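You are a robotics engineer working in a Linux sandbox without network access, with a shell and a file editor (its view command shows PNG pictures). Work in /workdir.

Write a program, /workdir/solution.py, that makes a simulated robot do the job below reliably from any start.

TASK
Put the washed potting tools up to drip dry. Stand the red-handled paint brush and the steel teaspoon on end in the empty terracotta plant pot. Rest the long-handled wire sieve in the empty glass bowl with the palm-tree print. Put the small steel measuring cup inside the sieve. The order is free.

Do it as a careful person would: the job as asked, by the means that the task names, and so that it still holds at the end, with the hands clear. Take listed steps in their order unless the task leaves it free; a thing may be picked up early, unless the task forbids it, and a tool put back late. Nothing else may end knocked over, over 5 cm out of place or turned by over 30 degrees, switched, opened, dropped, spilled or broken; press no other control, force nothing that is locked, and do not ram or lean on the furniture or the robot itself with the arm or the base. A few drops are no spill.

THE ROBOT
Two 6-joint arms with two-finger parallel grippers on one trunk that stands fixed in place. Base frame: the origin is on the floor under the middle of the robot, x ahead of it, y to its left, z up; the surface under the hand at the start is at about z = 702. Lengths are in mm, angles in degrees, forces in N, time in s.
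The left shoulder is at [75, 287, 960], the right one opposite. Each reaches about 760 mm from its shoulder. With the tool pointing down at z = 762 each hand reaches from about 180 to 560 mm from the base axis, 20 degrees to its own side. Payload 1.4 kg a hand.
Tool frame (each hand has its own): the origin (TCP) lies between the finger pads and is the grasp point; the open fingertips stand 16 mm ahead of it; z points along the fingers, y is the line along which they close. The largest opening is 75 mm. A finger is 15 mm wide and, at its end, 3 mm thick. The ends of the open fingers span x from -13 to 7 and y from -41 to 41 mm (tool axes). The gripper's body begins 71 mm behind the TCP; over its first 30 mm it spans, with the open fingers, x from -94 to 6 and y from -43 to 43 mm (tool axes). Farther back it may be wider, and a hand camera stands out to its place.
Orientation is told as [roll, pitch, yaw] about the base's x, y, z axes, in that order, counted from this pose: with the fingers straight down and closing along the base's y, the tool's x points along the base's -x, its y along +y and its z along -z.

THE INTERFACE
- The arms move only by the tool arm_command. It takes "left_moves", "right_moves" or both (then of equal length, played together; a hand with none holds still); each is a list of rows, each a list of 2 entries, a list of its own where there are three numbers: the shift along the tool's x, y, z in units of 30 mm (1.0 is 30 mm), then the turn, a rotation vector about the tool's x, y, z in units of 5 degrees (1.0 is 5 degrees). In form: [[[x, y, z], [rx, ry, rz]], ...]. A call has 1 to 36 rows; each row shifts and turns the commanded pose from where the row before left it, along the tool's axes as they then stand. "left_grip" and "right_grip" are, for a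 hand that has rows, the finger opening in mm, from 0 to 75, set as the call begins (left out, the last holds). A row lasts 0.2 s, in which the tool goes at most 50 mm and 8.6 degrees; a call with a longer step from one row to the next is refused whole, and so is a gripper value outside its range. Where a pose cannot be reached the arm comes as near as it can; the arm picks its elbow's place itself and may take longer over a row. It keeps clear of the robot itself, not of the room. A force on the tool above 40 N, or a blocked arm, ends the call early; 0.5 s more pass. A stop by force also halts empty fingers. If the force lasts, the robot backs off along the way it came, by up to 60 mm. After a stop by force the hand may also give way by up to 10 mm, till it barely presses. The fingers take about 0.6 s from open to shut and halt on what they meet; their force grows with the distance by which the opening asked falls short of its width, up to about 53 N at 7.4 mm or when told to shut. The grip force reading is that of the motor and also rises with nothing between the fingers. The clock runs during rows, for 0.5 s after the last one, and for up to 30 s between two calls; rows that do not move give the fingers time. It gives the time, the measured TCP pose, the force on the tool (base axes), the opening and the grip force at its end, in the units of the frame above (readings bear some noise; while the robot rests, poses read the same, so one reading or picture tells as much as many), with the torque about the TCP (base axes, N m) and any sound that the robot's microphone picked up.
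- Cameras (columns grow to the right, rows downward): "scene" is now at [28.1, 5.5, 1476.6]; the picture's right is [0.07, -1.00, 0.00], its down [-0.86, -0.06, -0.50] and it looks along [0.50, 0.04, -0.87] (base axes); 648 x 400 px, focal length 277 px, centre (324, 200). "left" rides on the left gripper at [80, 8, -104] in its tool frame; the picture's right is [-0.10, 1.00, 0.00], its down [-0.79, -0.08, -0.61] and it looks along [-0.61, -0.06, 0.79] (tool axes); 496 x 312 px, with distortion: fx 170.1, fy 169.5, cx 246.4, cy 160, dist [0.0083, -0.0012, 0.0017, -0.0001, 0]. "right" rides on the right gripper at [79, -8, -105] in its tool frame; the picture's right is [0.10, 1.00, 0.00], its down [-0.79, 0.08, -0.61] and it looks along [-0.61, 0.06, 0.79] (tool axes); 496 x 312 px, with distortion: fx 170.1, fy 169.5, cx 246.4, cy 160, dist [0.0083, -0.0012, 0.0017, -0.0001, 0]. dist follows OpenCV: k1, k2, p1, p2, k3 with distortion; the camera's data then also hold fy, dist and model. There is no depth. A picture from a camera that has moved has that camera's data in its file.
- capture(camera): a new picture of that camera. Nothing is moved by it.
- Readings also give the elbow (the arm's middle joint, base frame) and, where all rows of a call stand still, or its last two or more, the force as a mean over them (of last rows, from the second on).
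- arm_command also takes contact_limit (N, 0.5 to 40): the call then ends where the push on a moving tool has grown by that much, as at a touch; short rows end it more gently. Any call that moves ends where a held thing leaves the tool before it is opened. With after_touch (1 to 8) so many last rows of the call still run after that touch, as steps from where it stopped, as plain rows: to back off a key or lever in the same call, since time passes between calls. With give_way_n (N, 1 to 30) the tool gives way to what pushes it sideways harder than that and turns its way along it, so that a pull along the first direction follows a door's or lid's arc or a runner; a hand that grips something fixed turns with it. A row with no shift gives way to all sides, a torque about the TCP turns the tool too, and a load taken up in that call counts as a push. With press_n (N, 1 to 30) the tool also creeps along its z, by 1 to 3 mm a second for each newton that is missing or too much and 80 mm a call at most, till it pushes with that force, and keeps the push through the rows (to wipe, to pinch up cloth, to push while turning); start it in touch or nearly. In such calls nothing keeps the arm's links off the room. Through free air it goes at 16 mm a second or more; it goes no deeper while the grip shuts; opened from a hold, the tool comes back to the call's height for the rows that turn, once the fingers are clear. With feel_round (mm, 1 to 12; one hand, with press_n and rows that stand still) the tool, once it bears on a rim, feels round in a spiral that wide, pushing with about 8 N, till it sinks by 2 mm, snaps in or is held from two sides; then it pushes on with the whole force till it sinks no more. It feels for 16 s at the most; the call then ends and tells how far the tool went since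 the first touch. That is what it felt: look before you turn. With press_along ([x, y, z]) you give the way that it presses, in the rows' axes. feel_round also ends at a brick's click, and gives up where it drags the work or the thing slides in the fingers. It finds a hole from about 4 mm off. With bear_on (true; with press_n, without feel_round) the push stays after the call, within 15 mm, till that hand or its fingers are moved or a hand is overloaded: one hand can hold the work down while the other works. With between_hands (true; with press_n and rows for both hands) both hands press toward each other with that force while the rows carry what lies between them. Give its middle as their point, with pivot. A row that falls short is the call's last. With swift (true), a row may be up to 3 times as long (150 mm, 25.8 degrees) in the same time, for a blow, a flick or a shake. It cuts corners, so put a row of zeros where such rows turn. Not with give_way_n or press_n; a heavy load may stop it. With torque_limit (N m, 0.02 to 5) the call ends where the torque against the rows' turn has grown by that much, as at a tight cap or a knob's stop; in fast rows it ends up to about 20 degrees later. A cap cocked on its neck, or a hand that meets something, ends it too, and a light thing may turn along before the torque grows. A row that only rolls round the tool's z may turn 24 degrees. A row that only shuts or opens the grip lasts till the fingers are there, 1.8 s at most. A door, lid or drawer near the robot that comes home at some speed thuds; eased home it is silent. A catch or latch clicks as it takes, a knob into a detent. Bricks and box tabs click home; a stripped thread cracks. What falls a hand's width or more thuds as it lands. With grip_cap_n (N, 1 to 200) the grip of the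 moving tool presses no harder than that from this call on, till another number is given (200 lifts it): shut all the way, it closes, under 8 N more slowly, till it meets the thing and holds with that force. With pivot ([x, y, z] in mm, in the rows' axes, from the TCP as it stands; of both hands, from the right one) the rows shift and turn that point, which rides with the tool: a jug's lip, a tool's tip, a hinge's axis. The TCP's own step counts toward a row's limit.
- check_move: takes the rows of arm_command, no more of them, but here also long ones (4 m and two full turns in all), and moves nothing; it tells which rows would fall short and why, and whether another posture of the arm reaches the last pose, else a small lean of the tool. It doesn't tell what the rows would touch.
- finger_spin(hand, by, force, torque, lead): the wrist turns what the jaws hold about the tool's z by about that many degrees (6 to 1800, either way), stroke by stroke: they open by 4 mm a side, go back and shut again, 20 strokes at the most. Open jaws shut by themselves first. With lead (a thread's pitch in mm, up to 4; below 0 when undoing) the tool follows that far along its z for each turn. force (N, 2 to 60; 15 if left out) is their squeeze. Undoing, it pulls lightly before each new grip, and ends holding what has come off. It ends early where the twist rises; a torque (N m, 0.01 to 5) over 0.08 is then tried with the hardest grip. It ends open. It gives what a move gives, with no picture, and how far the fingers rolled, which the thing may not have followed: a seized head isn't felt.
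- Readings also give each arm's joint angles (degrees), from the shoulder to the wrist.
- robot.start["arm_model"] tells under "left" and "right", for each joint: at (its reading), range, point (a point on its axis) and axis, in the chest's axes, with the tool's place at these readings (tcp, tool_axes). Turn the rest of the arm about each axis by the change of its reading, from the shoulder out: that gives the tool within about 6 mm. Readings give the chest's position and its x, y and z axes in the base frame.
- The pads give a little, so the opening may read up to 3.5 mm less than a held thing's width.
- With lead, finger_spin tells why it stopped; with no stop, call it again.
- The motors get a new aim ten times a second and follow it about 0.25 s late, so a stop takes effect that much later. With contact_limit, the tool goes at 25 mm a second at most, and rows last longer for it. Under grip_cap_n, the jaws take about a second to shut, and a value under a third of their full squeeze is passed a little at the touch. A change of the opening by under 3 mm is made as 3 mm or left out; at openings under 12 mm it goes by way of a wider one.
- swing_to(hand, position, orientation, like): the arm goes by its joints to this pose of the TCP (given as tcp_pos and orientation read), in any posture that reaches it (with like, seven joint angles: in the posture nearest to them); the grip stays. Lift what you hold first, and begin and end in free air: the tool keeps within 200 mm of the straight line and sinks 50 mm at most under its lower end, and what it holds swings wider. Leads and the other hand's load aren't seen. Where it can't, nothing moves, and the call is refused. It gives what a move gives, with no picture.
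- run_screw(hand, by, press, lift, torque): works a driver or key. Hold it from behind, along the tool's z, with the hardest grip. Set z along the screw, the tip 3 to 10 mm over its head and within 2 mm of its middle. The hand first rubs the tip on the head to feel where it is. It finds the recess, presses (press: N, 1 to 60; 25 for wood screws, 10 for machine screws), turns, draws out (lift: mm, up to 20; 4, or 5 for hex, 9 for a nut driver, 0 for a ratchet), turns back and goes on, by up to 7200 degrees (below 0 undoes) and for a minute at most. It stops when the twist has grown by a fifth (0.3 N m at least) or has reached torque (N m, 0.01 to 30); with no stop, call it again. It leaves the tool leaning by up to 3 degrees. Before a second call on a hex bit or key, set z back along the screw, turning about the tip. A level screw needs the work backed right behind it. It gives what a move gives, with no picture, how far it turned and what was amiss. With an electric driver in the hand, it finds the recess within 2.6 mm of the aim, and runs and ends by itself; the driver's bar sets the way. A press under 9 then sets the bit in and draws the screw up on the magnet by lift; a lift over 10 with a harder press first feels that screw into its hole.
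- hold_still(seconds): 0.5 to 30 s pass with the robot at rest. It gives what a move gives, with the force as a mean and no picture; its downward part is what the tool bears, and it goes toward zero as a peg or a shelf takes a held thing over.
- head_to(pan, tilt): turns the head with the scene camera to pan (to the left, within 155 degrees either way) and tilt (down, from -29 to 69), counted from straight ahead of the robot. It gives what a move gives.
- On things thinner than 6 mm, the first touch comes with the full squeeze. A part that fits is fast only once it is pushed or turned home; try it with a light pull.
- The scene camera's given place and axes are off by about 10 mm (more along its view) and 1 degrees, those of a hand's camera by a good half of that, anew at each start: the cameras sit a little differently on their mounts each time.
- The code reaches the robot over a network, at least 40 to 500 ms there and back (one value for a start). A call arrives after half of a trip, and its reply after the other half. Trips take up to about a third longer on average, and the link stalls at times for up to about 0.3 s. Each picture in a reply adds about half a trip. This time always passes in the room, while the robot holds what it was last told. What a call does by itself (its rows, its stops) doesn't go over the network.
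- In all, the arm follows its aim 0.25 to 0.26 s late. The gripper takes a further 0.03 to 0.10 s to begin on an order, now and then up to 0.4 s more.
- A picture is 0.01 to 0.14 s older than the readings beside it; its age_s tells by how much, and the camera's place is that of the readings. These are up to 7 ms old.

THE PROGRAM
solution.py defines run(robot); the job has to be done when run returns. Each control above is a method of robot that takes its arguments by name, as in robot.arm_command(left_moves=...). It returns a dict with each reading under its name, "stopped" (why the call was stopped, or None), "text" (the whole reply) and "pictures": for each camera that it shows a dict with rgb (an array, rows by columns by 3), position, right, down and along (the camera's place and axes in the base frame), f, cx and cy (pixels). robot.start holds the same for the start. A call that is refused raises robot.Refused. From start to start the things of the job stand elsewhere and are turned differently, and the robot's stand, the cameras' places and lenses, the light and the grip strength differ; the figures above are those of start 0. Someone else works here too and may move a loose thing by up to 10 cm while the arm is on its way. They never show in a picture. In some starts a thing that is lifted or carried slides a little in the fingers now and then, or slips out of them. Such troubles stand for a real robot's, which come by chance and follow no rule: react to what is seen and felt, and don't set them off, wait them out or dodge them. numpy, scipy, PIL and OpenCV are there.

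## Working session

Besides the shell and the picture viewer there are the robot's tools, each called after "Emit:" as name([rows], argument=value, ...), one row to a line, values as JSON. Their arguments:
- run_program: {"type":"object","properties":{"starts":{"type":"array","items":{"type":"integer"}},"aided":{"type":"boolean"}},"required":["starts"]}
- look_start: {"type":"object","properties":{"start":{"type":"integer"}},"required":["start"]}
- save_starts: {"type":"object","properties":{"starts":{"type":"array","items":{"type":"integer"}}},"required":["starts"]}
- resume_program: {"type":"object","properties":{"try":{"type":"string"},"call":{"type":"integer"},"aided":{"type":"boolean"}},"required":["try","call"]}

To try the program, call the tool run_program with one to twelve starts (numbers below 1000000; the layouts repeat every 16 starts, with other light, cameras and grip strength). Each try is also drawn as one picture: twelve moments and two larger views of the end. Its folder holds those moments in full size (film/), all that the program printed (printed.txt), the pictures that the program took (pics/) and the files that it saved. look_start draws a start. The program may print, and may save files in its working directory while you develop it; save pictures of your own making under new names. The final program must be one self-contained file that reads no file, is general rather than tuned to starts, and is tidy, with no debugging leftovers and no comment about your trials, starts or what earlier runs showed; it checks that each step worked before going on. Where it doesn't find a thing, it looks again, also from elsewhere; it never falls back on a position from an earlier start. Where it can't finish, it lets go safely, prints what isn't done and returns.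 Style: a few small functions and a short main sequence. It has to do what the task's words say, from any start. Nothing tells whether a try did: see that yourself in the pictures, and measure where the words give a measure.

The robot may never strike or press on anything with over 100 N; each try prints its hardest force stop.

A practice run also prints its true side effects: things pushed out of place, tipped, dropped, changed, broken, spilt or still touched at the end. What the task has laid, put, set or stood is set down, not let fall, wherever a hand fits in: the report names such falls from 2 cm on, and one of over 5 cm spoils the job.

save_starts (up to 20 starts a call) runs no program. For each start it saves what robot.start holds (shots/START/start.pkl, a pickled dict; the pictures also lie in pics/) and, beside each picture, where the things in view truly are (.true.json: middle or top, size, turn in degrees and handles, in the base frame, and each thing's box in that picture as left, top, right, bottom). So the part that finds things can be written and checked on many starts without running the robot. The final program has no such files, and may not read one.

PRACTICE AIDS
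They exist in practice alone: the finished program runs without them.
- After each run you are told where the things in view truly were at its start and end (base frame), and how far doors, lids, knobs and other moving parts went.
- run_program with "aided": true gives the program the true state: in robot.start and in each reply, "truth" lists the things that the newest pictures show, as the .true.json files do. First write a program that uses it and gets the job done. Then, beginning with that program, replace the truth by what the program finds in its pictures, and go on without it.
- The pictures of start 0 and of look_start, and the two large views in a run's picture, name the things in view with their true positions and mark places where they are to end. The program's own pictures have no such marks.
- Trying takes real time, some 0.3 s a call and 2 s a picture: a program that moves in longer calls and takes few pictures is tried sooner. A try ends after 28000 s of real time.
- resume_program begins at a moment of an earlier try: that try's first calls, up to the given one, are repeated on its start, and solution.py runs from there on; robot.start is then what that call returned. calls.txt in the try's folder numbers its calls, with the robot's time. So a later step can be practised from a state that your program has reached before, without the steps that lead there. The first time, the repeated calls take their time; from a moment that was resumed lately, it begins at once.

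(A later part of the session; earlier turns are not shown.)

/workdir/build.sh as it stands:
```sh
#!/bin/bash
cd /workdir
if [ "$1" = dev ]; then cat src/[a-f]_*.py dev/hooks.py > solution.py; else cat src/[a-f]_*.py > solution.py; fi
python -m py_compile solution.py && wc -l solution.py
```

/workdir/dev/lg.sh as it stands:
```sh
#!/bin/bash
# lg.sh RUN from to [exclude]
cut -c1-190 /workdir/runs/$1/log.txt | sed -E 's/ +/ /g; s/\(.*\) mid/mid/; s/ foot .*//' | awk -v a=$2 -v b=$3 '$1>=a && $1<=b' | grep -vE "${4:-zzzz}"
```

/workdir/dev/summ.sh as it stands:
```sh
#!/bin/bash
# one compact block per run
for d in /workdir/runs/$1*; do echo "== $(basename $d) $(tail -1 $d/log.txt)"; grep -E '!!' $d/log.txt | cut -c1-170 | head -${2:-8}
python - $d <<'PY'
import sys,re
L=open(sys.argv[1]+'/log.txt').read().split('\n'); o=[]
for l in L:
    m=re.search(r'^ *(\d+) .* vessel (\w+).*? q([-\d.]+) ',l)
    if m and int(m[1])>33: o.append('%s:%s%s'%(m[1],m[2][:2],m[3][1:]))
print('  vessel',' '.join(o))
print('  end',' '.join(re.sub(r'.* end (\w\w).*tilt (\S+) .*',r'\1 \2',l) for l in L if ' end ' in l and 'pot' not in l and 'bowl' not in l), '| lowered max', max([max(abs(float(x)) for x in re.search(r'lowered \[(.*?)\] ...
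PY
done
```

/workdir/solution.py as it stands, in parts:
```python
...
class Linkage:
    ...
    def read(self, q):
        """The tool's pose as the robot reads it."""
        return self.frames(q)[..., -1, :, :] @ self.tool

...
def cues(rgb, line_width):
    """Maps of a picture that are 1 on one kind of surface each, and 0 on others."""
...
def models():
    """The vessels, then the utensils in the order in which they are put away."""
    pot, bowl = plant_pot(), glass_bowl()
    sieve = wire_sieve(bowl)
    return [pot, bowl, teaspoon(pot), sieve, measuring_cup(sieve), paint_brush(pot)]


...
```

```bash
cd /workdir && cat src_v4/[a-f]_*.py > /tmp/old.py && cp solution.py /tmp/new.py && cd /tmp && python - <<'EOF'
import old, new, numpy as np
def flat(x):
    if isinstance(x, np.ndarray): return [x.ravel().astype(float)]
    if isinstance(x, (list, tuple)): return [y for e in x for y in flat(e)]
    if isinstance(x, (int, float)): return [np.array([float(x)])]
    return []
for a, b in zip(old.models(), new.models()):
    for p, q in [(a, b)] + list(zip(a.fallen, b.fallen)):
        keys = ['least','edges','skin','grasps','goals','stands','rests','laid','slack','pivot','dip','widths','opening']
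        d = max(np.abs(np.concatenate(flat([getattr(p,k,0) for k in keys])) - np.concatenate(flat([getattr(q,k,0) for k in keys]))).max(), 0)
        print(p.name, q.name, d)
from PIL import Image
im = np.array(Image.open('/workdir/start0/pics/000_scene.png').convert('RGB'))
A, B = old.cues(im, 5), new.cues(im, 5)
print({k: float(np.abs(A[k]-B[k]).max()) for k in A})
EOF
cd /workdir && python - <<'EOF'
# unused names
import ast, collections
src = open('solution.py').read(); tree = ast.parse(src)
used = collections.Counter()
for n in ast.walk(tree):
    if isinstance(n, ast.Name) and isinstance(n.ctx, ast.Load): used[n.id] += 1
    if isinstance(n, ast.Attribute) and isinstance(n.ctx, ast.Load): used[n.attr] += 1
for n in ast.walk(tree):
    if isinstance(n, (ast.FunctionDef, ast.ClassDef)) and not used[n.name] and not n.name.startswith('__'): print('unused def', n.name)
    if isinstance(n, ast.Name) and isinstance(n.ctx, ast.Store) and not used[n.id]: print('unused name', n.id, n.lineno)
    if isinstance(n, ast.Attribute) and isinstance(n.ctx, ast.Store) and not used[n.attr]: print('unused attr', n.attr, n.lineno)
    if isinstance(n, ast.FunctionDef):
        names = {m.id for m in ast.walk(n) if isinstance(m, ast.Name) and isinstance(m.ctx, ast.Load)}
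        for a in n.args.args:
            if a.arg not in names and a.arg != 'self': print('unused arg', n.name, a.arg)
        for m in ast.walk(n):
            if isinstance(m, ast.Name) and isinstance(m.ctx, ast.Store) and m.id not in names and m.id != '_': print('unused local', n.name, m.id)
print(sorted([(n.end_lineno - n.lineno + 1, n.name) for n in ast.walk(tree) if isinstance(n, ast.FunctionDef)])[::-1][:8])
EOF
```

```text
plant pot plant pot 0.0
glass bowl glass bowl 0.0
teaspoon teaspoon 0.0
sieve sieve 0.0
measuring cup measuring cup 0.0
measuring cup measuring cup 0.0
measuring cup measuring cup 0.0
brush brush 0.0
{'red': 0.0, 'clay': 0.0, 'steel': 0.0, 'dark': 0.0, 'line': 0.0, 'wood': 0.0, 'light': 0.0}
unused local distrust cost
unused local distrust cost
unused name _ 308
unused name _ 1138
unused name _ 155
unused name _ 563
unused name _ 1063
unused name _ 1080
unused name _ 437
unused name _ 580
unused name _ 1043
unused name _ 1056
unused name _ 1079
unused name _ 1032
unused name _ 1094
unused name _ 516
[(35, 'calibrate'), (22, 'solve'), (17, 'grain_matches'), (15, 'put_or_return'), (15, 'costs'), (14, 'take_stock'), (14, 'run'), (14, 'on_its_side')]
```

```bash
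cd /workdir && ./build.sh dev
```

```text
1262 solution.py
```

Emit:
run_program(starts=[70,71,72,73,74,76], aided=true)

```text
start 70: the program ran to its end; ended at 504 s after 233 calls; force stops 0; side effects: none; picture: runs/022_start70/film.png
truly, at the start (base frame, mm): paint brush middle [370.0, -180.0, 710.0], turned -90.0 degrees; clay plant pot middle [528.0, -222.0, 759.0], turned -41.0 degrees; teaspoon middle [420.0, 20.0, 709.0], turned -90.0 degrees; sieve middle [500.0, 230.0, 748.0], turned 0.0 degrees; medium palm-print bowl middle [570.0, 0.0, 742.0], turned -90.0 degrees; measuring cup middle [310.0, 39.0, 728.0], turned -67.0 degrees; left table drawer middle [455.0, 157.0, 597.0], slid to 0.0 (shut 0.0, open 300.0)
truly, at the end (base frame, mm): paint brush middle [566.0, -227.0, 807.0], turned 170.0 degrees; clay plant pot middle [528.0, -222.0, 759.0], turned -41.0 degrees; teaspoon middle [560.0, -233.0, 776.0], turned 151.0 degrees; sieve middle [575.0, 62.0, 775.0], turned 86.0 degrees; medium palm-print bowl middle [570.0, 0.0, 742.0], turned -90.0 degrees; measuring cup middle [524.0, -29.0, 778.0], turned -151.0 degrees; flour scoop middle [320.0, -500.0, 723.0], turned -90.0 degrees; wooden spoon middle [420.0, -500.0, 710.0], turned -90.0 degrees; small nursery pot middle [330.0, -730.0, 744.0], turned -90.0 degrees; kitchen scale tare button middle [549.0, -530.0, 721.0], slid to -0.0 (shut 0.0, open 2.0)
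truly, parts that move: left table drawer slides from 0 (shut) to 300 (open) mm: 0 at the start, 0 to 0 on the way, 0 at the end; kitchen scale tare button slides from 0 (shut) to 2 (open) mm: -0 at the start, -0 to -0 on the way, -0 at the end; right table drawer slides from 0 (shut) to 300 (open) mm: 0 at the start, 0 to 0 on the way, 0 at the end

start 71: the program ran to its end; ended at 685 s after 278 calls; force stops 0; side effects: none; picture: runs/022_start71/film.png
truly, at the start (base frame, mm): paint brush middle [356.0, -296.0, 710.0], turned -102.0 degrees; clay plant pot middle [509.0, -294.0, 759.0], turned -70.0 degrees; teaspoon middle [468.0, 4.0, 709.0], turned 103.0 degrees; sieve middle [459.0, 188.0, 748.0], turned -176.0 degrees; medium palm-print bowl middle [620.0, -50.0, 742.0], turned -90.0 degrees; measuring cup middle [380.0, -42.0, 728.0], turned -90.0 degrees
truly, at the end (base frame, mm): paint brush middle [526.0, -275.0, 822.0], turned -125.0 degrees; clay plant pot middle [509.0, -294.0, 759.0], turned -70.0 degrees; teaspoon middle [522.0, -261.0, 772.0], turned -151.0 degrees; sieve middle [566.0, -17.0, 776.0], turned 149.0 degrees; medium palm-print bowl middle [620.0, -50.0, 742.0], turned -90.0 degrees; measuring cup middle [575.0, -69.0, 774.0], turned -157.0 degrees; flour scoop middle [370.0, -550.0, 723.0], turned -90.0 degrees; wooden spoon middle [470.0, -550.0, 710.0], turned -90.0 degrees; small nursery pot middle [380.0, -780.0, 744.0], turned -90.0 degrees
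truly, parts that move: left table drawer slides from 0 (shut) to 300 (open) mm: 0 at the start, 0 to 0 on the way, 0 at the end; right table drawer slides from 0 (shut) to 300 (open) mm: 0 at the start, 0 to 0 on the way, 0 at the end; kitchen scale tare button slides from 0 (shut) to 2 (open) mm: -0 at the start, -0 to -0 on the way, -0 at the end
A step failed: the fingers did not take the teaspoon properly
A step failed: stopped in row 6 (right hand): the held thing left the tool; the commanded pose is now the measured one

start 72: the program ran to its end; ended at 527 s after 248 calls; force stops 0; side effects: none; picture: runs/022_start72/film.png
truly, at the start (base frame, mm): paint brush middle [457.0, -206.0, 710.0], turned 79.0 degrees; clay plant pot middle [603.0, -231.0, 759.0], turned -129.0 degrees; teaspoon middle [520.0, 43.0, 709.0], turned 81.0 degrees; sieve middle [505.0, 259.0, 748.0], turned -13.0 degrees; medium palm-print bowl middle [670.0, 0.0, 742.0], turned -90.0 degrees; measuring cup middle [430.0, 8.0, 728.0], turned -90.0 degrees; flour scoop middle [420.0, -500.0, 723.0], turned -90.0 degrees; wooden spoon middle [520.0, -500.0, 710.0], turned -90.0 degrees; small nursery pot middle [430.0, -730.0, 744.0], turned -90.0 degrees
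truly, at the end (base frame, mm): paint brush middle [636.0, -223.0, 808.0], turned -165.0 degrees; clay plant pot middle [603.0, -231.0, 759.0], turned -129.0 degrees; teaspoon middle [631.0, -222.0, 774.0], turned -152.0 degrees; sieve middle [615.0, 31.0, 776.0], turned 151.0 degrees; medium palm-print bowl middle [670.0, 0.0, 742.0], turned -90.0 degrees; measuring cup middle [621.0, -20.0, 773.0], turned -150.0 degrees; flour scoop middle [420.0, -500.0, 723.0], turned -90.0 degrees; small nursery pot middle [430.0, -730.0, 744.0], turned -90.0 degrees; wooden spoon middle [520.0, -500.0, 710.0], turned -90.0 degrees
truly, parts that move: left table drawer slides from 0 (shut) to 300 (open) mm: 0 at the start, 0 to 0 on the way, 0 at the end; right table drawer slides from 0 (shut) to 300 (open) mm: 0 at the start, 0 to 0 on the way, 0 at the end; kitchen scale tare button slides from 0 (shut) to 2 (open) mm: -0 at the start, -0 to -0 on the way, -0 at the end

start 73: the program ran to its end; ended at 422 s after 181 calls; force stops 0; side effects: none; picture: runs/022_start73/film.png
truly, at the start (base frame, mm): paint brush middle [369.0, -221.0, 710.0], turned -101.0 degrees; clay plant pot middle [526.0, -188.0, 759.0], turned -20.0 degrees; teaspoon middle [409.0, 19.0, 709.0], turned 82.0 degrees; sieve middle [500.0, 230.0, 748.0], turned 0.0 degrees; medium palm-print bowl middle [570.0, 0.0, 742.0], turned -90.0 degrees; measuring cup middle [330.0, 8.0, 728.0], turned -90.0 degrees; left table drawer middle [455.0, 157.0, 597.0], slid to 0.0 (shut 0.0, open 300.0)
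truly, at the end (base frame, mm): paint brush middle [521.0, -146.0, 811.0], turned -85.0 degrees; clay plant pot middle [526.0, -188.0, 759.0], turned -20.0 degrees; teaspoon middle [541.0, -216.0, 775.0], turned 143.0 degrees; sieve middle [575.0, 62.0, 775.0], turned 86.0 degrees; medium palm-print bowl middle [570.0, 0.0, 742.0], turned -90.0 degrees; measuring cup middle [530.0, -26.0, 777.0], turned -151.0 degrees; flour scoop middle [320.0, -500.0, 723.0], turned -90.0 degrees; wooden spoon middle [420.0, -500.0, 710.0], turned -90.0 degrees; small nursery pot middle [330.0, -730.0, 744.0], turned -90.0 degrees; kitchen scale tare button middle [549.0, -530.0, 721.0], slid to -0.0 (shut 0.0, open 2.0)
truly, parts that move: left table drawer slides from 0 (shut) to 300 (open) mm: 0 at the start, 0 to 0 on the way, 0 at the end; kitchen scale tare button slides from 0 (shut) to 2 (open) mm: -0 at the start, -0 to -0 on the way, -0 at the end; right table drawer slides from 0 (shut) to 300 (open) mm: 0 at the start, 0 to 0 on the way, 0 at the end

start 74: the program ran to its end; ended at 703 s after 295 calls; force stops 0; side effects: none; picture: runs/022_start74/film.png
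truly, at the start (base frame, mm): paint brush middle [343.0, -230.0, 710.0], turned -93.0 degrees; clay plant pot middle [548.0, -229.0, 759.0], turned 123.0 degrees; teaspoon middle [486.0, 1.0, 709.0], turned -82.0 degrees; sieve middle [550.0, 230.0, 748.0], turned 0.0 degrees; medium palm-print bowl middle [620.0, 0.0, 742.0], turned -90.0 degrees; measuring cup middle [380.0, 8.0, 728.0], turned -90.0 degrees
truly, at the end (base frame, mm): paint brush middle [578.0, -248.0, 809.0], turned 145.0 degrees; clay plant pot middle [548.0, -229.0, 759.0], turned 123.0 degrees; sieve middle [568.0, 35.0, 777.0], turned 145.0 degrees; medium palm-print bowl middle [620.0, 0.0, 742.0], turned -90.0 degrees; measuring cup middle [571.0, -24.0, 776.0], turned -154.0 degrees; flour scoop middle [370.0, -500.0, 723.0], turned -90.0 degrees; wooden spoon middle [470.0, -500.0, 710.0], turned -90.0 degrees; small nursery pot middle [380.0, -730.0, 744.0], turned -90.0 degrees
truly, parts that move: left table drawer slides from 0 (shut) to 300 (open) mm: 0 at the start, 0 to 0 on the way, 0 at the end; right table drawer slides from 0 (shut) to 300 (open) mm: 0 at the start, 0 to 0 on the way, 0 at the end; kitchen scale tare button slides from 0 (shut) to 2 (open) mm: -0 at the start, -0 to -0 on the way, -0 at the end
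A step failed: things are not where they were

start 76: the program ran to its end; ended at 450 s after 194 calls; force stops 0; side effects: none; picture: runs/022_start76/film.png
truly, at the start (base frame, mm): paint brush middle [302.0, -203.0, 710.0], turned -119.0 degrees; clay plant pot middle [498.0, -198.0, 759.0], turned 92.0 degrees; teaspoon middle [376.0, -6.0, 709.0], turned 67.0 degrees; sieve middle [450.0, 230.0, 748.0], turned 0.0 degrees; medium palm-print bowl middle [520.0, 0.0, 742.0], turned -90.0 degrees; measuring cup middle [265.0, 20.0, 728.0], turned 101.0 degrees; left table drawer middle [405.0, 157.0, 597.0], slid to 0.0 (shut 0.0, open 300.0)
truly, at the end (base frame, mm): paint brush middle [524.0, -223.0, 809.0], turned 131.0 degrees; clay plant pot middle [498.0, -198.0, 759.0], turned 92.0 degrees; teaspoon middle [522.0, -221.0, 775.0], turned 137.0 degrees; sieve middle [523.0, 62.0, 775.0], turned 87.0 degrees; medium palm-print bowl middle [520.0, 0.0, 742.0], turned -90.0 degrees; measuring cup middle [477.0, 23.0, 774.0], turned 145.0 degrees; flour scoop middle [270.0, -500.0, 723.0], turned -90.0 degrees; wooden spoon middle [370.0, -500.0, 710.0], turned -90.0 degrees; small nursery pot middle [280.0, -730.0, 744.0], turned -90.0 degrees; plain glass tumbler middle [565.0, 475.0, 745.0], turned -20.0 degrees
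truly, parts that move: left table drawer slides from 0 (shut) to 300 (open) mm: 0 at the start, 0 to 0 on the way, 0 at the end; kitchen scale tare button slides from 0 (shut) to 2 (open) mm: -0 at the start, -0 to -0 on the way, -0 at the end; right table drawer slides from 0 (shut) to 300 (open) mm: 0 at the start, 0 to 0 on the way, 0 at the end
```

```bash
cd /workdir && dev/summ.sh 022 12; dev/lg.sh 022_start71 235 280 'zzzz' | cut -c1-200
```

```text
== 022_start70 233 503.7 cpu 64
100 240.2 !! missing teaspoon 0.06/1.00
136 303.7 !! missing sieve -0.00/1.00
136 303.7 !! missing teaspoon 0.08/1.00
181 391.9 !! missing measuring cup 0.10/1.00
181 391.9 !! missing teaspoon 0.09/1.00
225 485.2 !! missing brush 0.01/1.00
225 485.2 !! missing teaspoon 0.08/1.00
  vessel 108:te.20 144:si.29 152:te.20 189:si.23 189:me.21 197:te.20 233:te.13 233:br.38
  end br 59 te 72 me 17 si 2 | lowered max 7.8 | F max 12.0
== 022_start71 278 684.9 cpu 63
 44 138.2 !! missing teaspoon -0.00/1.15
 44 138.2 !! shift teaspoon inf
 48 150.8 !! missing teaspoon 0.00/1.00
 84 234.0 !! missing teaspoon 0.00/1.00
148 384.4 !! missing teaspoon 0.00/1.00
179 456.1 !! arm_command stopped in row 6 (right hand): the held thing left the tool; the commanded pose is now the []
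183 468.1 !! missing measuring cup 0.01/1.00
183 468.1 !! missing teaspoon 0.01/1.00
226 560.2 !! missing measuring cup 0.05/1.00
226 560.2 !! missing teaspoon 0.01/1.00
262 649.7 !! moved teaspoon [528.0, -274.0, 774.0] -> [524.0, -267.0, 771.0] tcps [207. 476. 999.] [ 533. -257.  886.]
270 664.9 !! missing teaspoon 0.04/1.00
  vessel 92:te.12 121:te.09 156:si.23 164:te.12 199:te.11 234:si.23 234:me.20 242:te.15 278:te.13 278:br.29
  end br 89 te 118 me 11 si 2 | lowered max 3.8 | F max 13.0
== 022_start72 248 526.3 cpu 66
 60 158.2 !! missing teaspoon 0.09/1.00
 96 230.2 !! missing teaspoon -0.01/1.00
204 433.5 !! missing measuring cup 0.01/1.00
240 507.8 !! missing brush 0.11/1.00
240 507.8 !! missing teaspoon 0.04/1.00
  vessel 104:te.29 177:si.29 212:si.20 212:me.19 248:te.17 248:br.33
  end br 61 te 69 me 12 si 2 | lowered max 3.9 | F max 12.0
== 022_start73 181 421.2 cpu 51
 62 173.2 !! missing teaspoon 0.03/1.00
 98 243.6 !! missing sieve -0.00/1.00
173 400.6 !! missing brush -0.00/1.00
173 400.6 !! missing teaspoon 0.07/1.00
  vessel 70:te.17 106:si.29 142:si.21 142:me.22 181:te.18 181:br.31
  end br 64 te 77 me 16 si 2 | lowered max 8.1 | F max 12.0
== 022_start74 295 702.7 cpu 73
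 97 260.9 !! missing teaspoon 0.03/1.00
109 291.1 !! missing sieve 0.00/1.30
109 291.1 !! shift sieve inf
113 302.2 !! missing sieve 0.00/1.00
113 302.2 !! missing teaspoon 0.05/1.00
157 393.3 !! missing sieve 0.01/1.00
157 393.3 !! missing teaspoon 0.07/1.00
200 485.7 !! missing teaspoon 0.06/1.00
243 579.8 !! missing measuring cup 0.02/1.00
243 579.8 !! missing teaspoon 0.07/1.00
287 682.7 !! missing brush -0.01/1.00
287 682.7 !! missing teaspoon 0.00/1.00
  vessel 105:te.15 129:te.16 173:te.16 208:si.33 216:te.16 251:si.25 251:me.22 259:te.16 295:te.16 295:br.37
  end br 62 te 75 me 15 si 3 | lowered max 3.8 | F max 13.0
== 022_start76 194 449.2 cpu 52
 63 175.2 !! missing teaspoon 0.06/1.00
 99 243.9 !! missing teaspoon 0.06/1.00
142 332.6 !! missing teaspoon 0.07/1.00
186 429.6 !! missing brush 0.09/1.00
186 429.6 !! missing teaspoon -0.10/1.00
  vessel 71:te.17 107:si.29 115:te.17 150:si.31 150:me.23 158:te.18 194:te.15 194:br.37
  end br 63 te 71 me 13 si 1 | lowered max 8.8 | F max 13.0
242 604.8 table plant pot q0.29 mid [ 513.6 -299.9 763.9] yaw -7 tilt 0 TRUE d[-3.6 -2.9 4.9] yaw -70.0 tilt 0
242 604.8 table teaspoon q0.15 mid [ 377.6 -257.1 709. ] yaw -99 tilt 0 TRUE d[-158.7 19.9 -65. ] yaw -125.0 tilt 98
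242 604.8 vessel teaspoon q0.15 mid [ 515.5 -299.5 772.3] yaw 45 tilt 75 TRUE d[-20.7 -22.5 -1.7] yaw -125.0 tilt 98
242 604.8 plan brush right cost 2.3 grasp x-33 tilt 10 cant -0 cam +1 q [ 18. 42. 116. 28. 97. -58.] -> [ 23. 39. 122. -50. 150. 2.] [ 541.4 -278.4 823.3]
243 609.1 grip 53 -> 53.4 0.0 F [1.2 0. 0.6] 
246 615.9 nudge brush q0.48 mid [ 359.9 -296.6 710.5] yaw -102 tilt 0 TRUE d[-4.4 2.4 0.5] yaw -102.0 tilt 0
246 615.9 shift brush 3
250 623.6 lowered [-1.1 -1.7 -1.1] [-0.1 0.2 -0.1]
251 625.8 grip 0 -> 22.2 59.1 F [-0.8 -1.3 2.1] w22.2 in tool [31.4 -4.7 14.2]
253 625.8 nudge brush q0.46 mid [ 359.3 -297.3 710.5] yaw -102 tilt 0 TRUE d[-5. 1.7 0.5] yaw -100.0 tilt 0
253 625.8 shift brush 1
254 628.8 . lag 1.2 z 762 F [ 1. 1. -3.] w22.2 in tool [30.5 -3.5 14.6]
256 628.8 hand brush q0.48 mid [ 355.6 -298.2 754.2] yaw -101 tilt 3 TRUE d[-4.7 1.8 0.2] yaw -100.0 tilt 0
256 628.8 hold change [-1.4 1.7 0.9] r[ 0.6 2.1 -0.3]
256 628.8 nudge plant pot q0.23 mid [ 509.9 -299. 763.9] yaw -7 tilt 0 TRUE d[-7.3 -1.9 4.9] yaw -70.0 tilt 0
256 628.8 shift plant pot 4
258 643.0 . lag 1.0 z 1015 F [ 4. 0. -0.] w22.2 in tool [28.1 -0. 16.3]
260 643.0 hand brush q0.36 mid [ 535.6 -274.8 984.3] yaw -125 tilt 92 TRUE d[-1.6 1.3 -1.7] yaw -122.0 tilt 91
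260 643.0 hold change [0.6 0.4 0.3] r[ 3.1 -1.7 -1. ]
260 643.0 nudge plant pot q0.13 mid [ 512.7 -298.8 763.9] yaw -7 tilt 0 TRUE d[-4.5 -1.8 4.9] yaw -70.0 tilt 0
260 643.0 shift plant pot 3
260 643.0 aim True [-0.1 -0.3 1.4] r[0. 0. 0.] at [ 540.5 -277.3 823.3] spare 31.9
261 646.1 . lag 0.9 z 993 F [2. 3. 0.] w22.2 in tool [27.4 1.6 14.4]
262 649.7 !! moved teaspoon [528.0, -274.0, 774.0] -> [524.0, -267.0, 771.0] tcps [207. 476. 999.] [ 533. -257. 886.]
262 649.7 . lag 1.0 z 887 F [-3. -0. 3.] w22.2 in tool [27.3 1.9 16.3]
263 651.4 . lag 1.1 z 865 F [-1. 1. 2.] w22.2 in tool [27. 1. 17.3]
264 652.6 . lag 1.5 z 859 F [-1. -1. 2.] w22.2 in tool [27.4 0.2 18.3]
265 654.0 . lag 1.6 z 854 F [-1. 0. -1.] w22.2 in tool [26.9 0.4 17.8]
265 654.0 lowered [-1.8 -3. -1.3] [ 0.3 0.2 -0.6]
267 656.2 grip 53 -> 53.1 0.0 F [-1.5 -1. 2.2] 
270 664.9 !! missing teaspoon 0.04/1.00
271 671.5 . lag 2.1 z 973 F [-9. -1. -3.] 
273 675.6 . lag 1.8 z 973 F [-8. 1. -3.] 
278 684.9 table plant pot q0.30 mid [ 515.1 -300.3 763.9] yaw -3 tilt 0 TRUE d[-2.1 -3.2 4.9] yaw -70.0 tilt 0
278 684.9 table teaspoon q0.08 mid [ 586.6 -280.1 709. ] yaw -16 tilt 0 TRUE d[ 56.4 -16.1 -63. ] yaw -151.0 tilt 118
278 684.9 vessel teaspoon q0.13 mid [ 510.2 -285.9 785.6] yaw 51 tilt 64 TRUE d[-20. -21.8 13.6] yaw -151.0 tilt 118
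278 684.9 table brush q0.06 mid [ 609.2 -306.6 710.5] yaw 159 tilt 0 TRUE d[ 74.9 -28.6 -111.5] yaw -125.0 tilt 89
278 684.9 vessel brush q0.29 mid [ 531.9 -279.9 824.4] yaw -134 tilt 81 TRUE d[-2.3 -1.8 2.4] yaw -125.0 tilt 89
278 684.9 end brush [526.0, -275.0, 822.0] tilt 89 [710.0, 935.0]
278 684.9 end plant pot [509.0, -294.0, 759.0] tilt 0 [702.0, 817.0]
278 684.9 end teaspoon [522.0, -261.0, 772.0] tilt 118 [706.0, 838.0]
278 684.9 end measuring cup [575.0, -69.0, 774.0] tilt 11 [731.0, 816.0]
278 684.9 end sieve [566.0, -17.0, 776.0] tilt 2 [722.0, 831.0]
278 684.9 end glass bowl [620.0, -50.0, 742.0] tilt 0 [702.0, 783.0]
278 684.9 cpu 63
```

View /workdir/runs/022_start71/film.png

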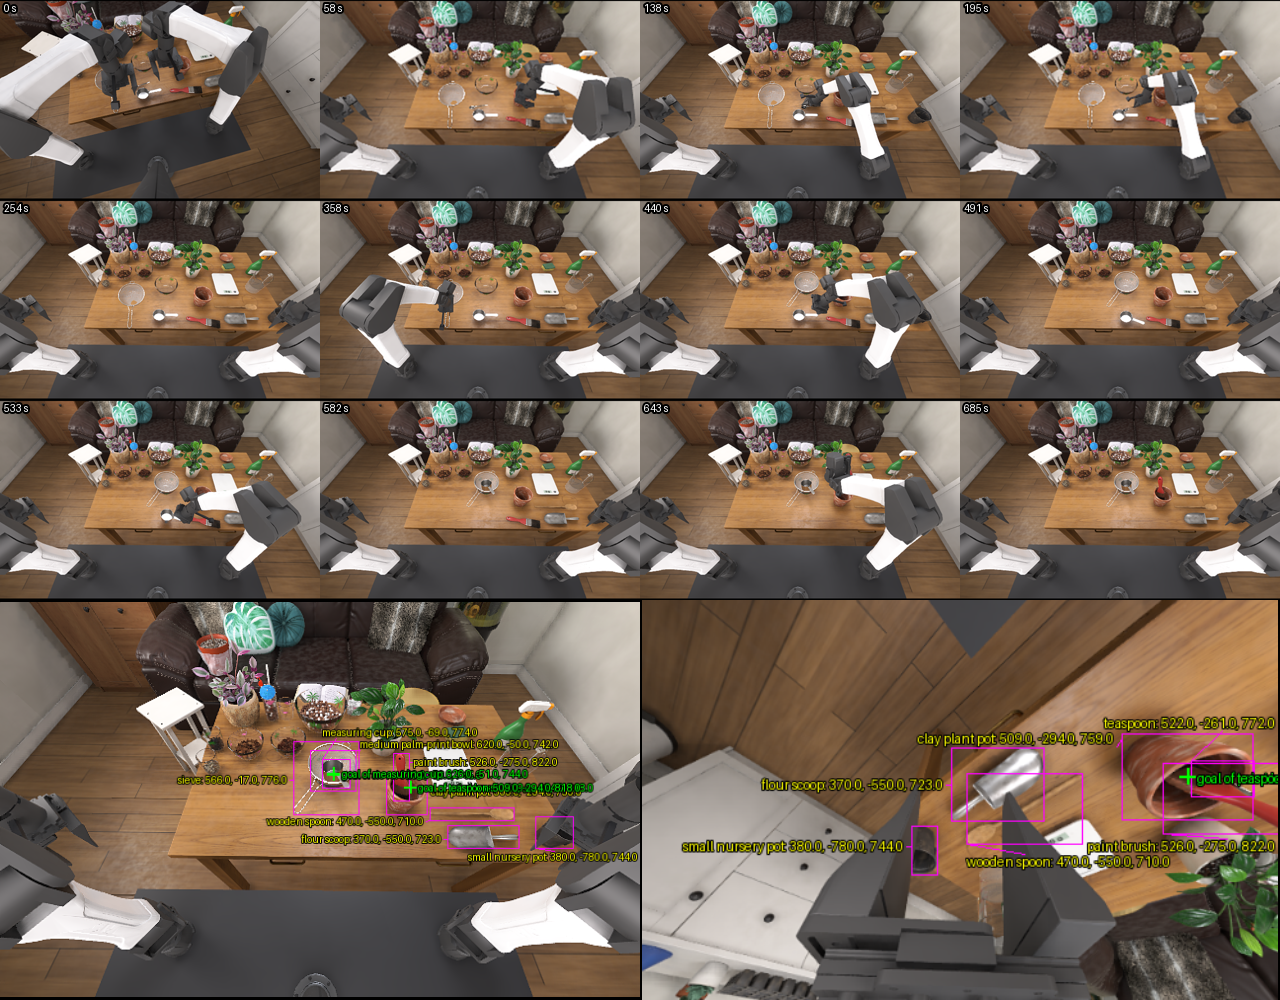

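```bash
cd /workdir && ./build.sh && cp solution.py /workdir/dev/final_v1.py && grep -nE 'open\(|pickle|truth|import |print\(|start[0-9]|TODO|debug' solution.py; md5sum solution.py
```

```text
1149 solution.py
9:import itertools
10:from contextlib import suppress
12:import cv2
13:import numpy as np
14:from scipy.optimize import least_squares
15:from scipy.spatial import cKDTree
16:from scipy.spatial.transform import Rotation
1147:            print(f"A step failed: {reason}")
1149:        print(f"Not done: the {thing.name} is not seen in the {thing.vessel.name}.")
494f90dea6c382b08fa76a7dbe37835a  solution.py
```

Emit:
run_program(starts=[100,101,102,103,104,105,106,107,108,109])

```text
start 100: the program ran to its end; ended at 501 s after 179 calls; force stops 0; side effects: none; picture: runs/023_start100/film.png
truly, at the start (base frame, mm): paint brush middle [340.0, -209.0, 710.0], turned -63.0 degrees; clay plant pot middle [527.0, -208.0, 759.0], turned -143.0 degrees; teaspoon middle [430.0, 33.0, 709.0], turned 81.0 degrees; sieve middle [500.0, 230.0, 748.0], turned 0.0 degrees; medium palm-print bowl middle [570.0, 0.0, 742.0], turned -90.0 degrees; measuring cup middle [304.0, 27.0, 728.0], turned -70.0 degrees; left table drawer middle [455.0, 157.0, 597.0], slid to 0.0 (shut 0.0, open 300.0)
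truly, at the end (base frame, mm): paint brush middle [494.0, -180.0, 810.0], turned -39.0 degrees; clay plant pot middle [527.0, -208.0, 759.0], turned -143.0 degrees; teaspoon middle [549.0, -234.0, 776.0], turned 124.0 degrees; sieve middle [571.0, 62.0, 774.0], turned 89.0 degrees; medium palm-print bowl middle [570.0, 0.0, 742.0], turned -90.0 degrees; measuring cup middle [527.0, -29.0, 779.0], turned -156.0 degrees; flour scoop middle [320.0, -500.0, 723.0], turned -90.0 degrees; wooden spoon middle [420.0, -500.0, 710.0], turned -90.0 degrees; small nursery pot middle [330.0, -730.0, 744.0], turned -90.0 degrees; kitchen scale tare button middle [549.0, -530.0, 721.0], slid to -0.0 (shut 0.0, open 2.0)
truly, parts that move: left table drawer slides from 0 (shut) to 300 (open) mm: 0 at the start, 0 to 0 on the way, 0 at the end; kitchen scale tare button slides from 0 (shut) to 2 (open) mm: -0 at the start, -0 to -0 on the way, -0 at the end; right table drawer slides from 0 (shut) to 300 (open) mm: 0 at the start, 0 to 0 on the way, 0 at the end

start 101: the program ran to its end; ended at 733 s after 323 calls; force stops 0; side effects: none; picture: runs/023_start101/film.png
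truly, at the start (base frame, mm): paint brush middle [433.0, -215.0, 710.0], turned -103.0 degrees; clay plant pot middle [646.0, -289.0, 759.0], turned -172.0 degrees; teaspoon middle [519.0, -17.0, 709.0], turned 103.0 degrees; sieve middle [504.0, 245.0, 748.0], turned -5.0 degrees; medium palm-print bowl middle [670.0, 0.0, 742.0], turned -90.0 degrees; measuring cup middle [389.0, 17.0, 728.0], turned -86.0 degrees; flour scoop middle [420.0, -500.0, 723.0], turned -90.0 degrees; wooden spoon middle [520.0, -500.0, 710.0], turned -90.0 degrees; small nursery pot middle [430.0, -730.0, 744.0], turned -90.0 degrees
truly, at the end (base frame, mm): paint brush middle [679.0, -276.0, 807.0], turned -158.0 degrees; clay plant pot middle [646.0, -289.0, 759.0], turned -172.0 degrees; teaspoon middle [676.0, -279.0, 775.0], turned 177.0 degrees; sieve middle [613.0, 24.0, 774.0], turned 156.0 degrees; medium palm-print bowl middle [670.0, 0.0, 742.0], turned -90.0 degrees; measuring cup middle [616.0, -24.0, 774.0], turned -153.0 degrees; flour scoop middle [420.0, -500.0, 723.0], turned -90.0 degrees; wooden spoon middle [520.0, -500.0, 710.0], turned -90.0 degrees; small nursery pot middle [430.0, -730.0, 744.0], turned -90.0 degrees
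truly, parts that move: left table drawer slides from 0 (shut) to 300 (open) mm: 0 at the start, 0 to 0 on the way, 0 at the end; right table drawer slides from 0 (shut) to 300 (open) mm: 0 at the start, 0 to 0 on the way, 0 at the end; kitchen scale tare button slides from 0 (shut) to 2 (open) mm: -0 at the start, -0 to -0 on the way, -0 at the end
A step failed: stopped in row 5 (right hand): the held thing left the tool; the commanded pose is now the measured one
A step failed: stopped in row 5 (right hand): the held thing left the tool; the commanded pose is now the measured one
A step failed: stopped in row 5 (right hand): the held thing left the tool; the commanded pose is now the measured one
A step failed: stopped in row 5 (right hand): the held thing left the tool; the commanded pose is now the measured one

start 102: the program ran to its end; ended at 573 s after 257 calls; force stops 0; side effects: none; picture: runs/023_start102/film.png
truly, at the start (base frame, mm): paint brush middle [370.0, -180.0, 710.0], turned -90.0 degrees; clay plant pot middle [528.0, -222.0, 759.0], turned -41.0 degrees; teaspoon middle [420.0, 20.0, 709.0], turned -90.0 degrees; sieve middle [500.0, 230.0, 748.0], turned 0.0 degrees; medium palm-print bowl middle [570.0, 0.0, 742.0], turned -90.0 degrees; measuring cup middle [310.0, 39.0, 728.0], turned -67.0 degrees; left table drawer middle [455.0, 157.0, 597.0], slid to 0.0 (shut 0.0, open 300.0)
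truly, at the end (base frame, mm): paint brush middle [564.0, -212.0, 808.0], turned -161.0 degrees; clay plant pot middle [528.0, -222.0, 759.0], turned -41.0 degrees; teaspoon middle [549.0, -199.0, 775.0], turned -133.0 degrees; sieve middle [569.0, 62.0, 774.0], turned 90.0 degrees; medium palm-print bowl middle [570.0, 0.0, 742.0], turned -90.0 degrees; measuring cup middle [529.0, -34.0, 780.0], turned -155.0 degrees; flour scoop middle [320.0, -500.0, 723.0], turned -90.0 degrees; wooden spoon middle [420.0, -500.0, 710.0], turned -90.0 degrees; small nursery pot middle [330.0, -730.0, 744.0], turned -90.0 degrees; kitchen scale tare button middle [549.0, -530.0, 721.0], slid to -0.0 (shut 0.0, open 2.0)
truly, parts that move: left table drawer slides from 0 (shut) to 300 (open) mm: 0 at the start, 0 to 0 on the way, 0 at the end; kitchen scale tare button slides from 0 (shut) to 2 (open) mm: -0 at the start, -0 to -0 on the way, -0 at the end; right table drawer slides from 0 (shut) to 300 (open) mm: 0 at the start, 0 to 0 on the way, 0 at the end
A step failed: things are not where they were

start 103: the program ran to its end; ended at 563 s after 247 calls; force stops 0; side effects: none; picture: runs/023_start103/film.png
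truly, at the start (base frame, mm): paint brush middle [356.0, -296.0, 710.0], turned -102.0 degrees; clay plant pot middle [509.0, -294.0, 759.0], turned -70.0 degrees; teaspoon middle [468.0, 4.0, 709.0], turned 103.0 degrees; sieve middle [459.0, 188.0, 748.0], turned -176.0 degrees; medium palm-print bowl middle [620.0, -50.0, 742.0], turned -90.0 degrees; measuring cup middle [380.0, -42.0, 728.0], turned -90.0 degrees
truly, at the end (base frame, mm): paint brush middle [539.0, -272.0, 807.0], turned -147.0 degrees; clay plant pot middle [509.0, -294.0, 759.0], turned -70.0 degrees; teaspoon middle [541.0, -283.0, 776.0], turned -165.0 degrees; sieve middle [566.0, -17.0, 777.0], turned 149.0 degrees; medium palm-print bowl middle [620.0, -50.0, 742.0], turned -90.0 degrees; measuring cup middle [621.0, -101.0, 777.0], turned -93.0 degrees; flour scoop middle [370.0, -550.0, 723.0], turned -90.0 degrees; wooden spoon middle [470.0, -550.0, 710.0], turned -90.0 degrees; small nursery pot middle [380.0, -780.0, 744.0], turned -90.0 degrees
truly, parts that move: left table drawer slides from 0 (shut) to 300 (open) mm: 0 at the start, 0 to 0 on the way, 0 at the end; right table drawer slides from 0 (shut) to 300 (open) mm: 0 at the start, 0 to 0 on the way, 0 at the end; kitchen scale tare button slides from 0 (shut) to 2 (open) mm: -0 at the start, -0 to -0 on the way, -0 at the end
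A step failed: stopped in row 5 (right hand): the held thing left the tool; the commanded pose is now the measured one
A step failed: things are not where they were

start 104: the program ran to its end; ended at 695 s after 272 calls; force stops 0; side effects: none; picture: runs/023_start104/film.png
truly, at the start (base frame, mm): paint brush middle [457.0, -206.0, 710.0], turned 79.0 degrees; clay plant pot middle [603.0, -231.0, 759.0], turned -129.0 degrees; teaspoon middle [520.0, 43.0, 709.0], turned 81.0 degrees; sieve middle [505.0, 259.0, 748.0], turned -13.0 degrees; medium palm-print bowl middle [670.0, 0.0, 742.0], turned -90.0 degrees; measuring cup middle [430.0, 8.0, 728.0], turned -90.0 degrees
truly, at the end (base frame, mm): paint brush middle [632.0, -212.0, 808.0], turned -147.0 degrees; clay plant pot middle [603.0, -231.0, 759.0], turned -129.0 degrees; teaspoon middle [631.0, -216.0, 775.0], turned -153.0 degrees; sieve middle [616.0, 34.0, 777.0], turned 147.0 degrees; medium palm-print bowl middle [670.0, 0.0, 742.0], turned -90.0 degrees; measuring cup middle [622.0, -23.0, 776.0], turned -152.0 degrees; flour scoop middle [420.0, -500.0, 723.0], turned -90.0 degrees; small nursery pot middle [430.0, -730.0, 744.0], turned -90.0 degrees; wooden spoon middle [520.0, -500.0, 710.0], turned -90.0 degrees
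truly, parts that move: left table drawer slides from 0 (shut) to 300 (open) mm: 0 at the start, 0 to 0 on the way, 0 at the end; right table drawer slides from 0 (shut) to 300 (open) mm: 0 at the start, 0 to 0 on the way, 0 at the end; kitchen scale tare button slides from 0 (shut) to 2 (open) mm: -0 at the start, -0 to -0 on the way, -0 at the end

start 105: the program ran to its end; ended at 521 s after 210 calls; force stops 0; side effects: none; picture: runs/023_start105/film.png
truly, at the start (base frame, mm): paint brush middle [369.0, -221.0, 710.0], turned -101.0 degrees; clay plant pot middle [526.0, -188.0, 759.0], turned -20.0 degrees; teaspoon middle [409.0, 19.0, 709.0], turned 82.0 degrees; sieve middle [500.0, 230.0, 748.0], turned 0.0 degrees; medium palm-print bowl middle [570.0, 0.0, 742.0], turned -90.0 degrees; measuring cup middle [330.0, 8.0, 728.0], turned -90.0 degrees
truly, at the end (base frame, mm): paint brush middle [556.0, -209.0, 809.0], turned 143.0 degrees; clay plant pot middle [526.0, -188.0, 759.0], turned -20.0 degrees; teaspoon middle [547.0, -209.0, 774.0], turned 137.0 degrees; sieve middle [573.0, 62.0, 775.0], turned 87.0 degrees; medium palm-print bowl middle [570.0, 0.0, 742.0], turned -90.0 degrees; measuring cup middle [531.0, -22.0, 776.0], turned -158.0 degrees; flour scoop middle [320.0, -500.0, 723.0], turned -90.0 degrees; wooden spoon middle [420.0, -500.0, 710.0], turned -90.0 degrees; small nursery pot middle [330.0, -730.0, 744.0], turned -90.0 degrees; kitchen scale tare button middle [549.0, -530.0, 721.0], slid to -0.0 (shut 0.0, open 2.0)
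truly, parts that move: kitchen scale tare button slides from 0 (shut) to 2 (open) mm: -0 at the start, -0 to -0 on the way, -0 at the end; left table drawer slides from 0 (shut) to 300 (open) mm: 0 at the start, 0 to 0 on the way, 0 at the end; right table drawer slides from 0 (shut) to 300 (open) mm: 0 at the start, 0 to 0 on the way, 0 at the end
A step failed: things are not where they were

start 106: the program ran to its end; ended at 591 s after 263 calls; force stops 0; side effects: none; picture: runs/023_start106/film.png
truly, at the start (base frame, mm): paint brush middle [343.0, -230.0, 710.0], turned -93.0 degrees; clay plant pot middle [548.0, -229.0, 759.0], turned 123.0 degrees; teaspoon middle [486.0, 1.0, 709.0], turned -82.0 degrees; sieve middle [550.0, 230.0, 748.0], turned 0.0 degrees; medium palm-print bowl middle [620.0, 0.0, 742.0], turned -90.0 degrees; measuring cup middle [380.0, 8.0, 728.0], turned -90.0 degrees
truly, at the end (base frame, mm): paint brush middle [582.0, -215.0, 808.0], turned -156.0 degrees; clay plant pot middle [548.0, -229.0, 759.0], turned 123.0 degrees; teaspoon middle [575.0, -212.0, 775.0], turned -142.0 degrees; sieve middle [566.0, 33.0, 776.0], turned 149.0 degrees; medium palm-print bowl middle [620.0, 0.0, 742.0], turned -90.0 degrees; measuring cup middle [579.0, -30.0, 774.0], turned -153.0 degrees; flour scoop middle [370.0, -500.0, 723.0], turned -90.0 degrees; wooden spoon middle [470.0, -500.0, 710.0], turned -90.0 degrees; small nursery pot middle [380.0, -730.0, 744.0], turned -90.0 degrees
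truly, parts that move: left table drawer slides from 0 (shut) to 300 (open) mm: 0 at the start, 0 to 0 on the way, 0 at the end; right table drawer slides from 0 (shut) to 300 (open) mm: 0 at the start, 0 to 0 on the way, 0 at the end; kitchen scale tare button slides from 0 (shut) to 2 (open) mm: -0 at the start, -0 to -0 on the way, -0 at the end
A step failed: things are not where they were

start 107: the program ran to its end; ended at 518 s after 202 calls; force stops 0; side effects: none; picture: runs/023_start107/film.png
truly, at the start (base frame, mm): paint brush middle [333.0, -210.0, 710.0], turned 99.0 degrees; clay plant pot middle [484.0, -273.0, 759.0], turned 5.0 degrees; teaspoon middle [371.0, 65.0, 709.0], turned 78.0 degrees; sieve middle [367.0, 334.0, 748.0], turned -91.0 degrees; medium palm-print bowl middle [520.0, 0.0, 742.0], turned -90.0 degrees; measuring cup middle [280.0, 8.0, 728.0], turned -90.0 degrees; left table drawer middle [405.0, 157.0, 597.0], slid to 0.0 (shut 0.0, open 300.0); plain glass tumbler middle [565.0, 475.0, 745.0], turned -20.0 degrees; small palm-print bowl middle [675.0, 175.0, 738.0], turned -70.0 degrees; small flamingo bowl middle [660.0, 345.0, 738.0], turned -35.0 degrees
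truly, at the end (base frame, mm): paint brush middle [508.0, -301.0, 809.0], turned 126.0 degrees; clay plant pot middle [484.0, -273.0, 759.0], turned 5.0 degrees; teaspoon middle [498.0, -299.0, 774.0], turned 122.0 degrees; sieve middle [468.0, 36.0, 777.0], turned 145.0 degrees; medium palm-print bowl middle [520.0, 0.0, 742.0], turned -90.0 degrees; measuring cup middle [481.0, -27.0, 775.0], turned -152.0 degrees; flour scoop middle [270.0, -500.0, 723.0], turned -90.0 degrees; wooden spoon middle [370.0, -500.0, 710.0], turned -90.0 degrees; small nursery pot middle [280.0, -730.0, 744.0], turned -90.0 degrees; kitchen scale tare button middle [499.0, -530.0, 721.0], slid to -0.0 (shut 0.0, open 2.0); plain glass tumbler middle [565.0, 475.0, 745.0], turned -20.0 degrees
truly, parts that move: left table drawer slides from 0 (shut) to 300 (open) mm: 0 at the start, 0 to 0 on the way, 0 at the end; kitchen scale tare button slides from 0 (shut) to 2 (open) mm: -0 at the start, -0 to -0 on the way, -0 at the end; right table drawer slides from 0 (shut) to 300 (open) mm: 0 at the start, 0 to 0 on the way, 0 at the end

start 108: the program ran to its end; ended at 488 s after 206 calls; force stops 0; side effects: measuring cup was let fall 4 cm into its place; picture: runs/023_start108/film.png
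truly, at the start (base frame, mm): paint brush middle [302.0, -203.0, 710.0], turned -119.0 degrees; clay plant pot middle [498.0, -198.0, 759.0], turned 92.0 degrees; teaspoon middle [376.0, -6.0, 709.0], turned 67.0 degrees; sieve middle [450.0, 230.0, 748.0], turned 0.0 degrees; medium palm-print bowl middle [520.0, 0.0, 742.0], turned -90.0 degrees; measuring cup middle [265.0, 20.0, 728.0], turned 101.0 degrees; left table drawer middle [405.0, 157.0, 597.0], slid to 0.0 (shut 0.0, open 300.0)
truly, at the end (base frame, mm): paint brush middle [527.0, -218.0, 808.0], turned 143.0 degrees; clay plant pot middle [498.0, -198.0, 759.0], turned 92.0 degrees; teaspoon middle [520.0, -219.0, 775.0], turned 132.0 degrees; sieve middle [516.0, 62.0, 775.0], turned 92.0 degrees; medium palm-print bowl middle [520.0, 0.0, 742.0], turned -90.0 degrees; measuring cup middle [228.0, 66.0, 728.0], turned 135.0 degrees; flour scoop middle [270.0, -500.0, 723.0], turned -90.0 degrees; wooden spoon middle [370.0, -500.0, 710.0], turned -90.0 degrees; small nursery pot middle [280.0, -730.0, 744.0], turned -90.0 degrees; kitchen scale tare button middle [499.0, -530.0, 721.0], slid to -0.0 (shut 0.0, open 2.0); plain glass tumbler middle [565.0, 475.0, 745.0], turned -20.0 degrees
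truly, parts that move: left table drawer slides from 0 (shut) to 300 (open) mm: 0 at the start, 0 to 0 on the way, 0 at the end; kitchen scale tare button slides from 0 (shut) to 2 (open) mm: -0 at the start, -0 to -0 on the way, -0 at the end; right table drawer slides from 0 (shut) to 300 (open) mm: 0 at the start, 0 to 0 on the way, 0 at the end
A step failed: stopped in row 1 (left hand): the held thing left the tool; the commanded pose is now the measured one
A step failed: stopped in row 6 (left hand): the held thing left the tool; the commanded pose is now the measured one
Not done: the measuring cup is not seen in the sieve.

start 109: the program ran to its end; ended at 730 s after 301 calls; force stops 0; side effects: none; picture: runs/023_start109/film.png
truly, at the start (base frame, mm): paint brush middle [406.0, -220.0, 710.0], turned 65.0 degrees; clay plant pot middle [582.0, -267.0, 759.0], turned 10.0 degrees; teaspoon middle [480.0, 38.0, 709.0], turned -102.0 degrees; sieve middle [550.0, 230.0, 748.0], turned 0.0 degrees; medium palm-print bowl middle [620.0, 0.0, 742.0], turned -90.0 degrees; measuring cup middle [380.0, 8.0, 728.0], turned -90.0 degrees
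truly, at the end (base frame, mm): paint brush middle [606.0, -260.0, 812.0], turned -165.0 degrees; clay plant pot middle [582.0, -267.0, 759.0], turned 10.0 degrees; teaspoon middle [604.0, -266.0, 773.0], turned 18.0 degrees; sieve middle [568.0, 36.0, 776.0], turned 144.0 degrees; medium palm-print bowl middle [620.0, 0.0, 742.0], turned -90.0 degrees; measuring cup middle [573.0, -24.0, 776.0], turned -150.0 degrees; flour scoop middle [370.0, -500.0, 723.0], turned -90.0 degrees; wooden spoon middle [470.0, -500.0, 710.0], turned -90.0 degrees; small nursery pot middle [380.0, -730.0, 744.0], turned -90.0 degrees
truly, parts that move: left table drawer slides from 0 (shut) to 300 (open) mm: 0 at the start, 0 to 0 on the way, 0 at the end; right table drawer slides from 0 (shut) to 300 (open) mm: 0 at the start, 0 to 0 on the way, 0 at the end; kitchen scale tare button slides from 0 (shut) to 2 (open) mm: -0 at the start, -0 to -0 on the way, -0 at the end
A step failed: the fingers did not take the teaspoon properly
```

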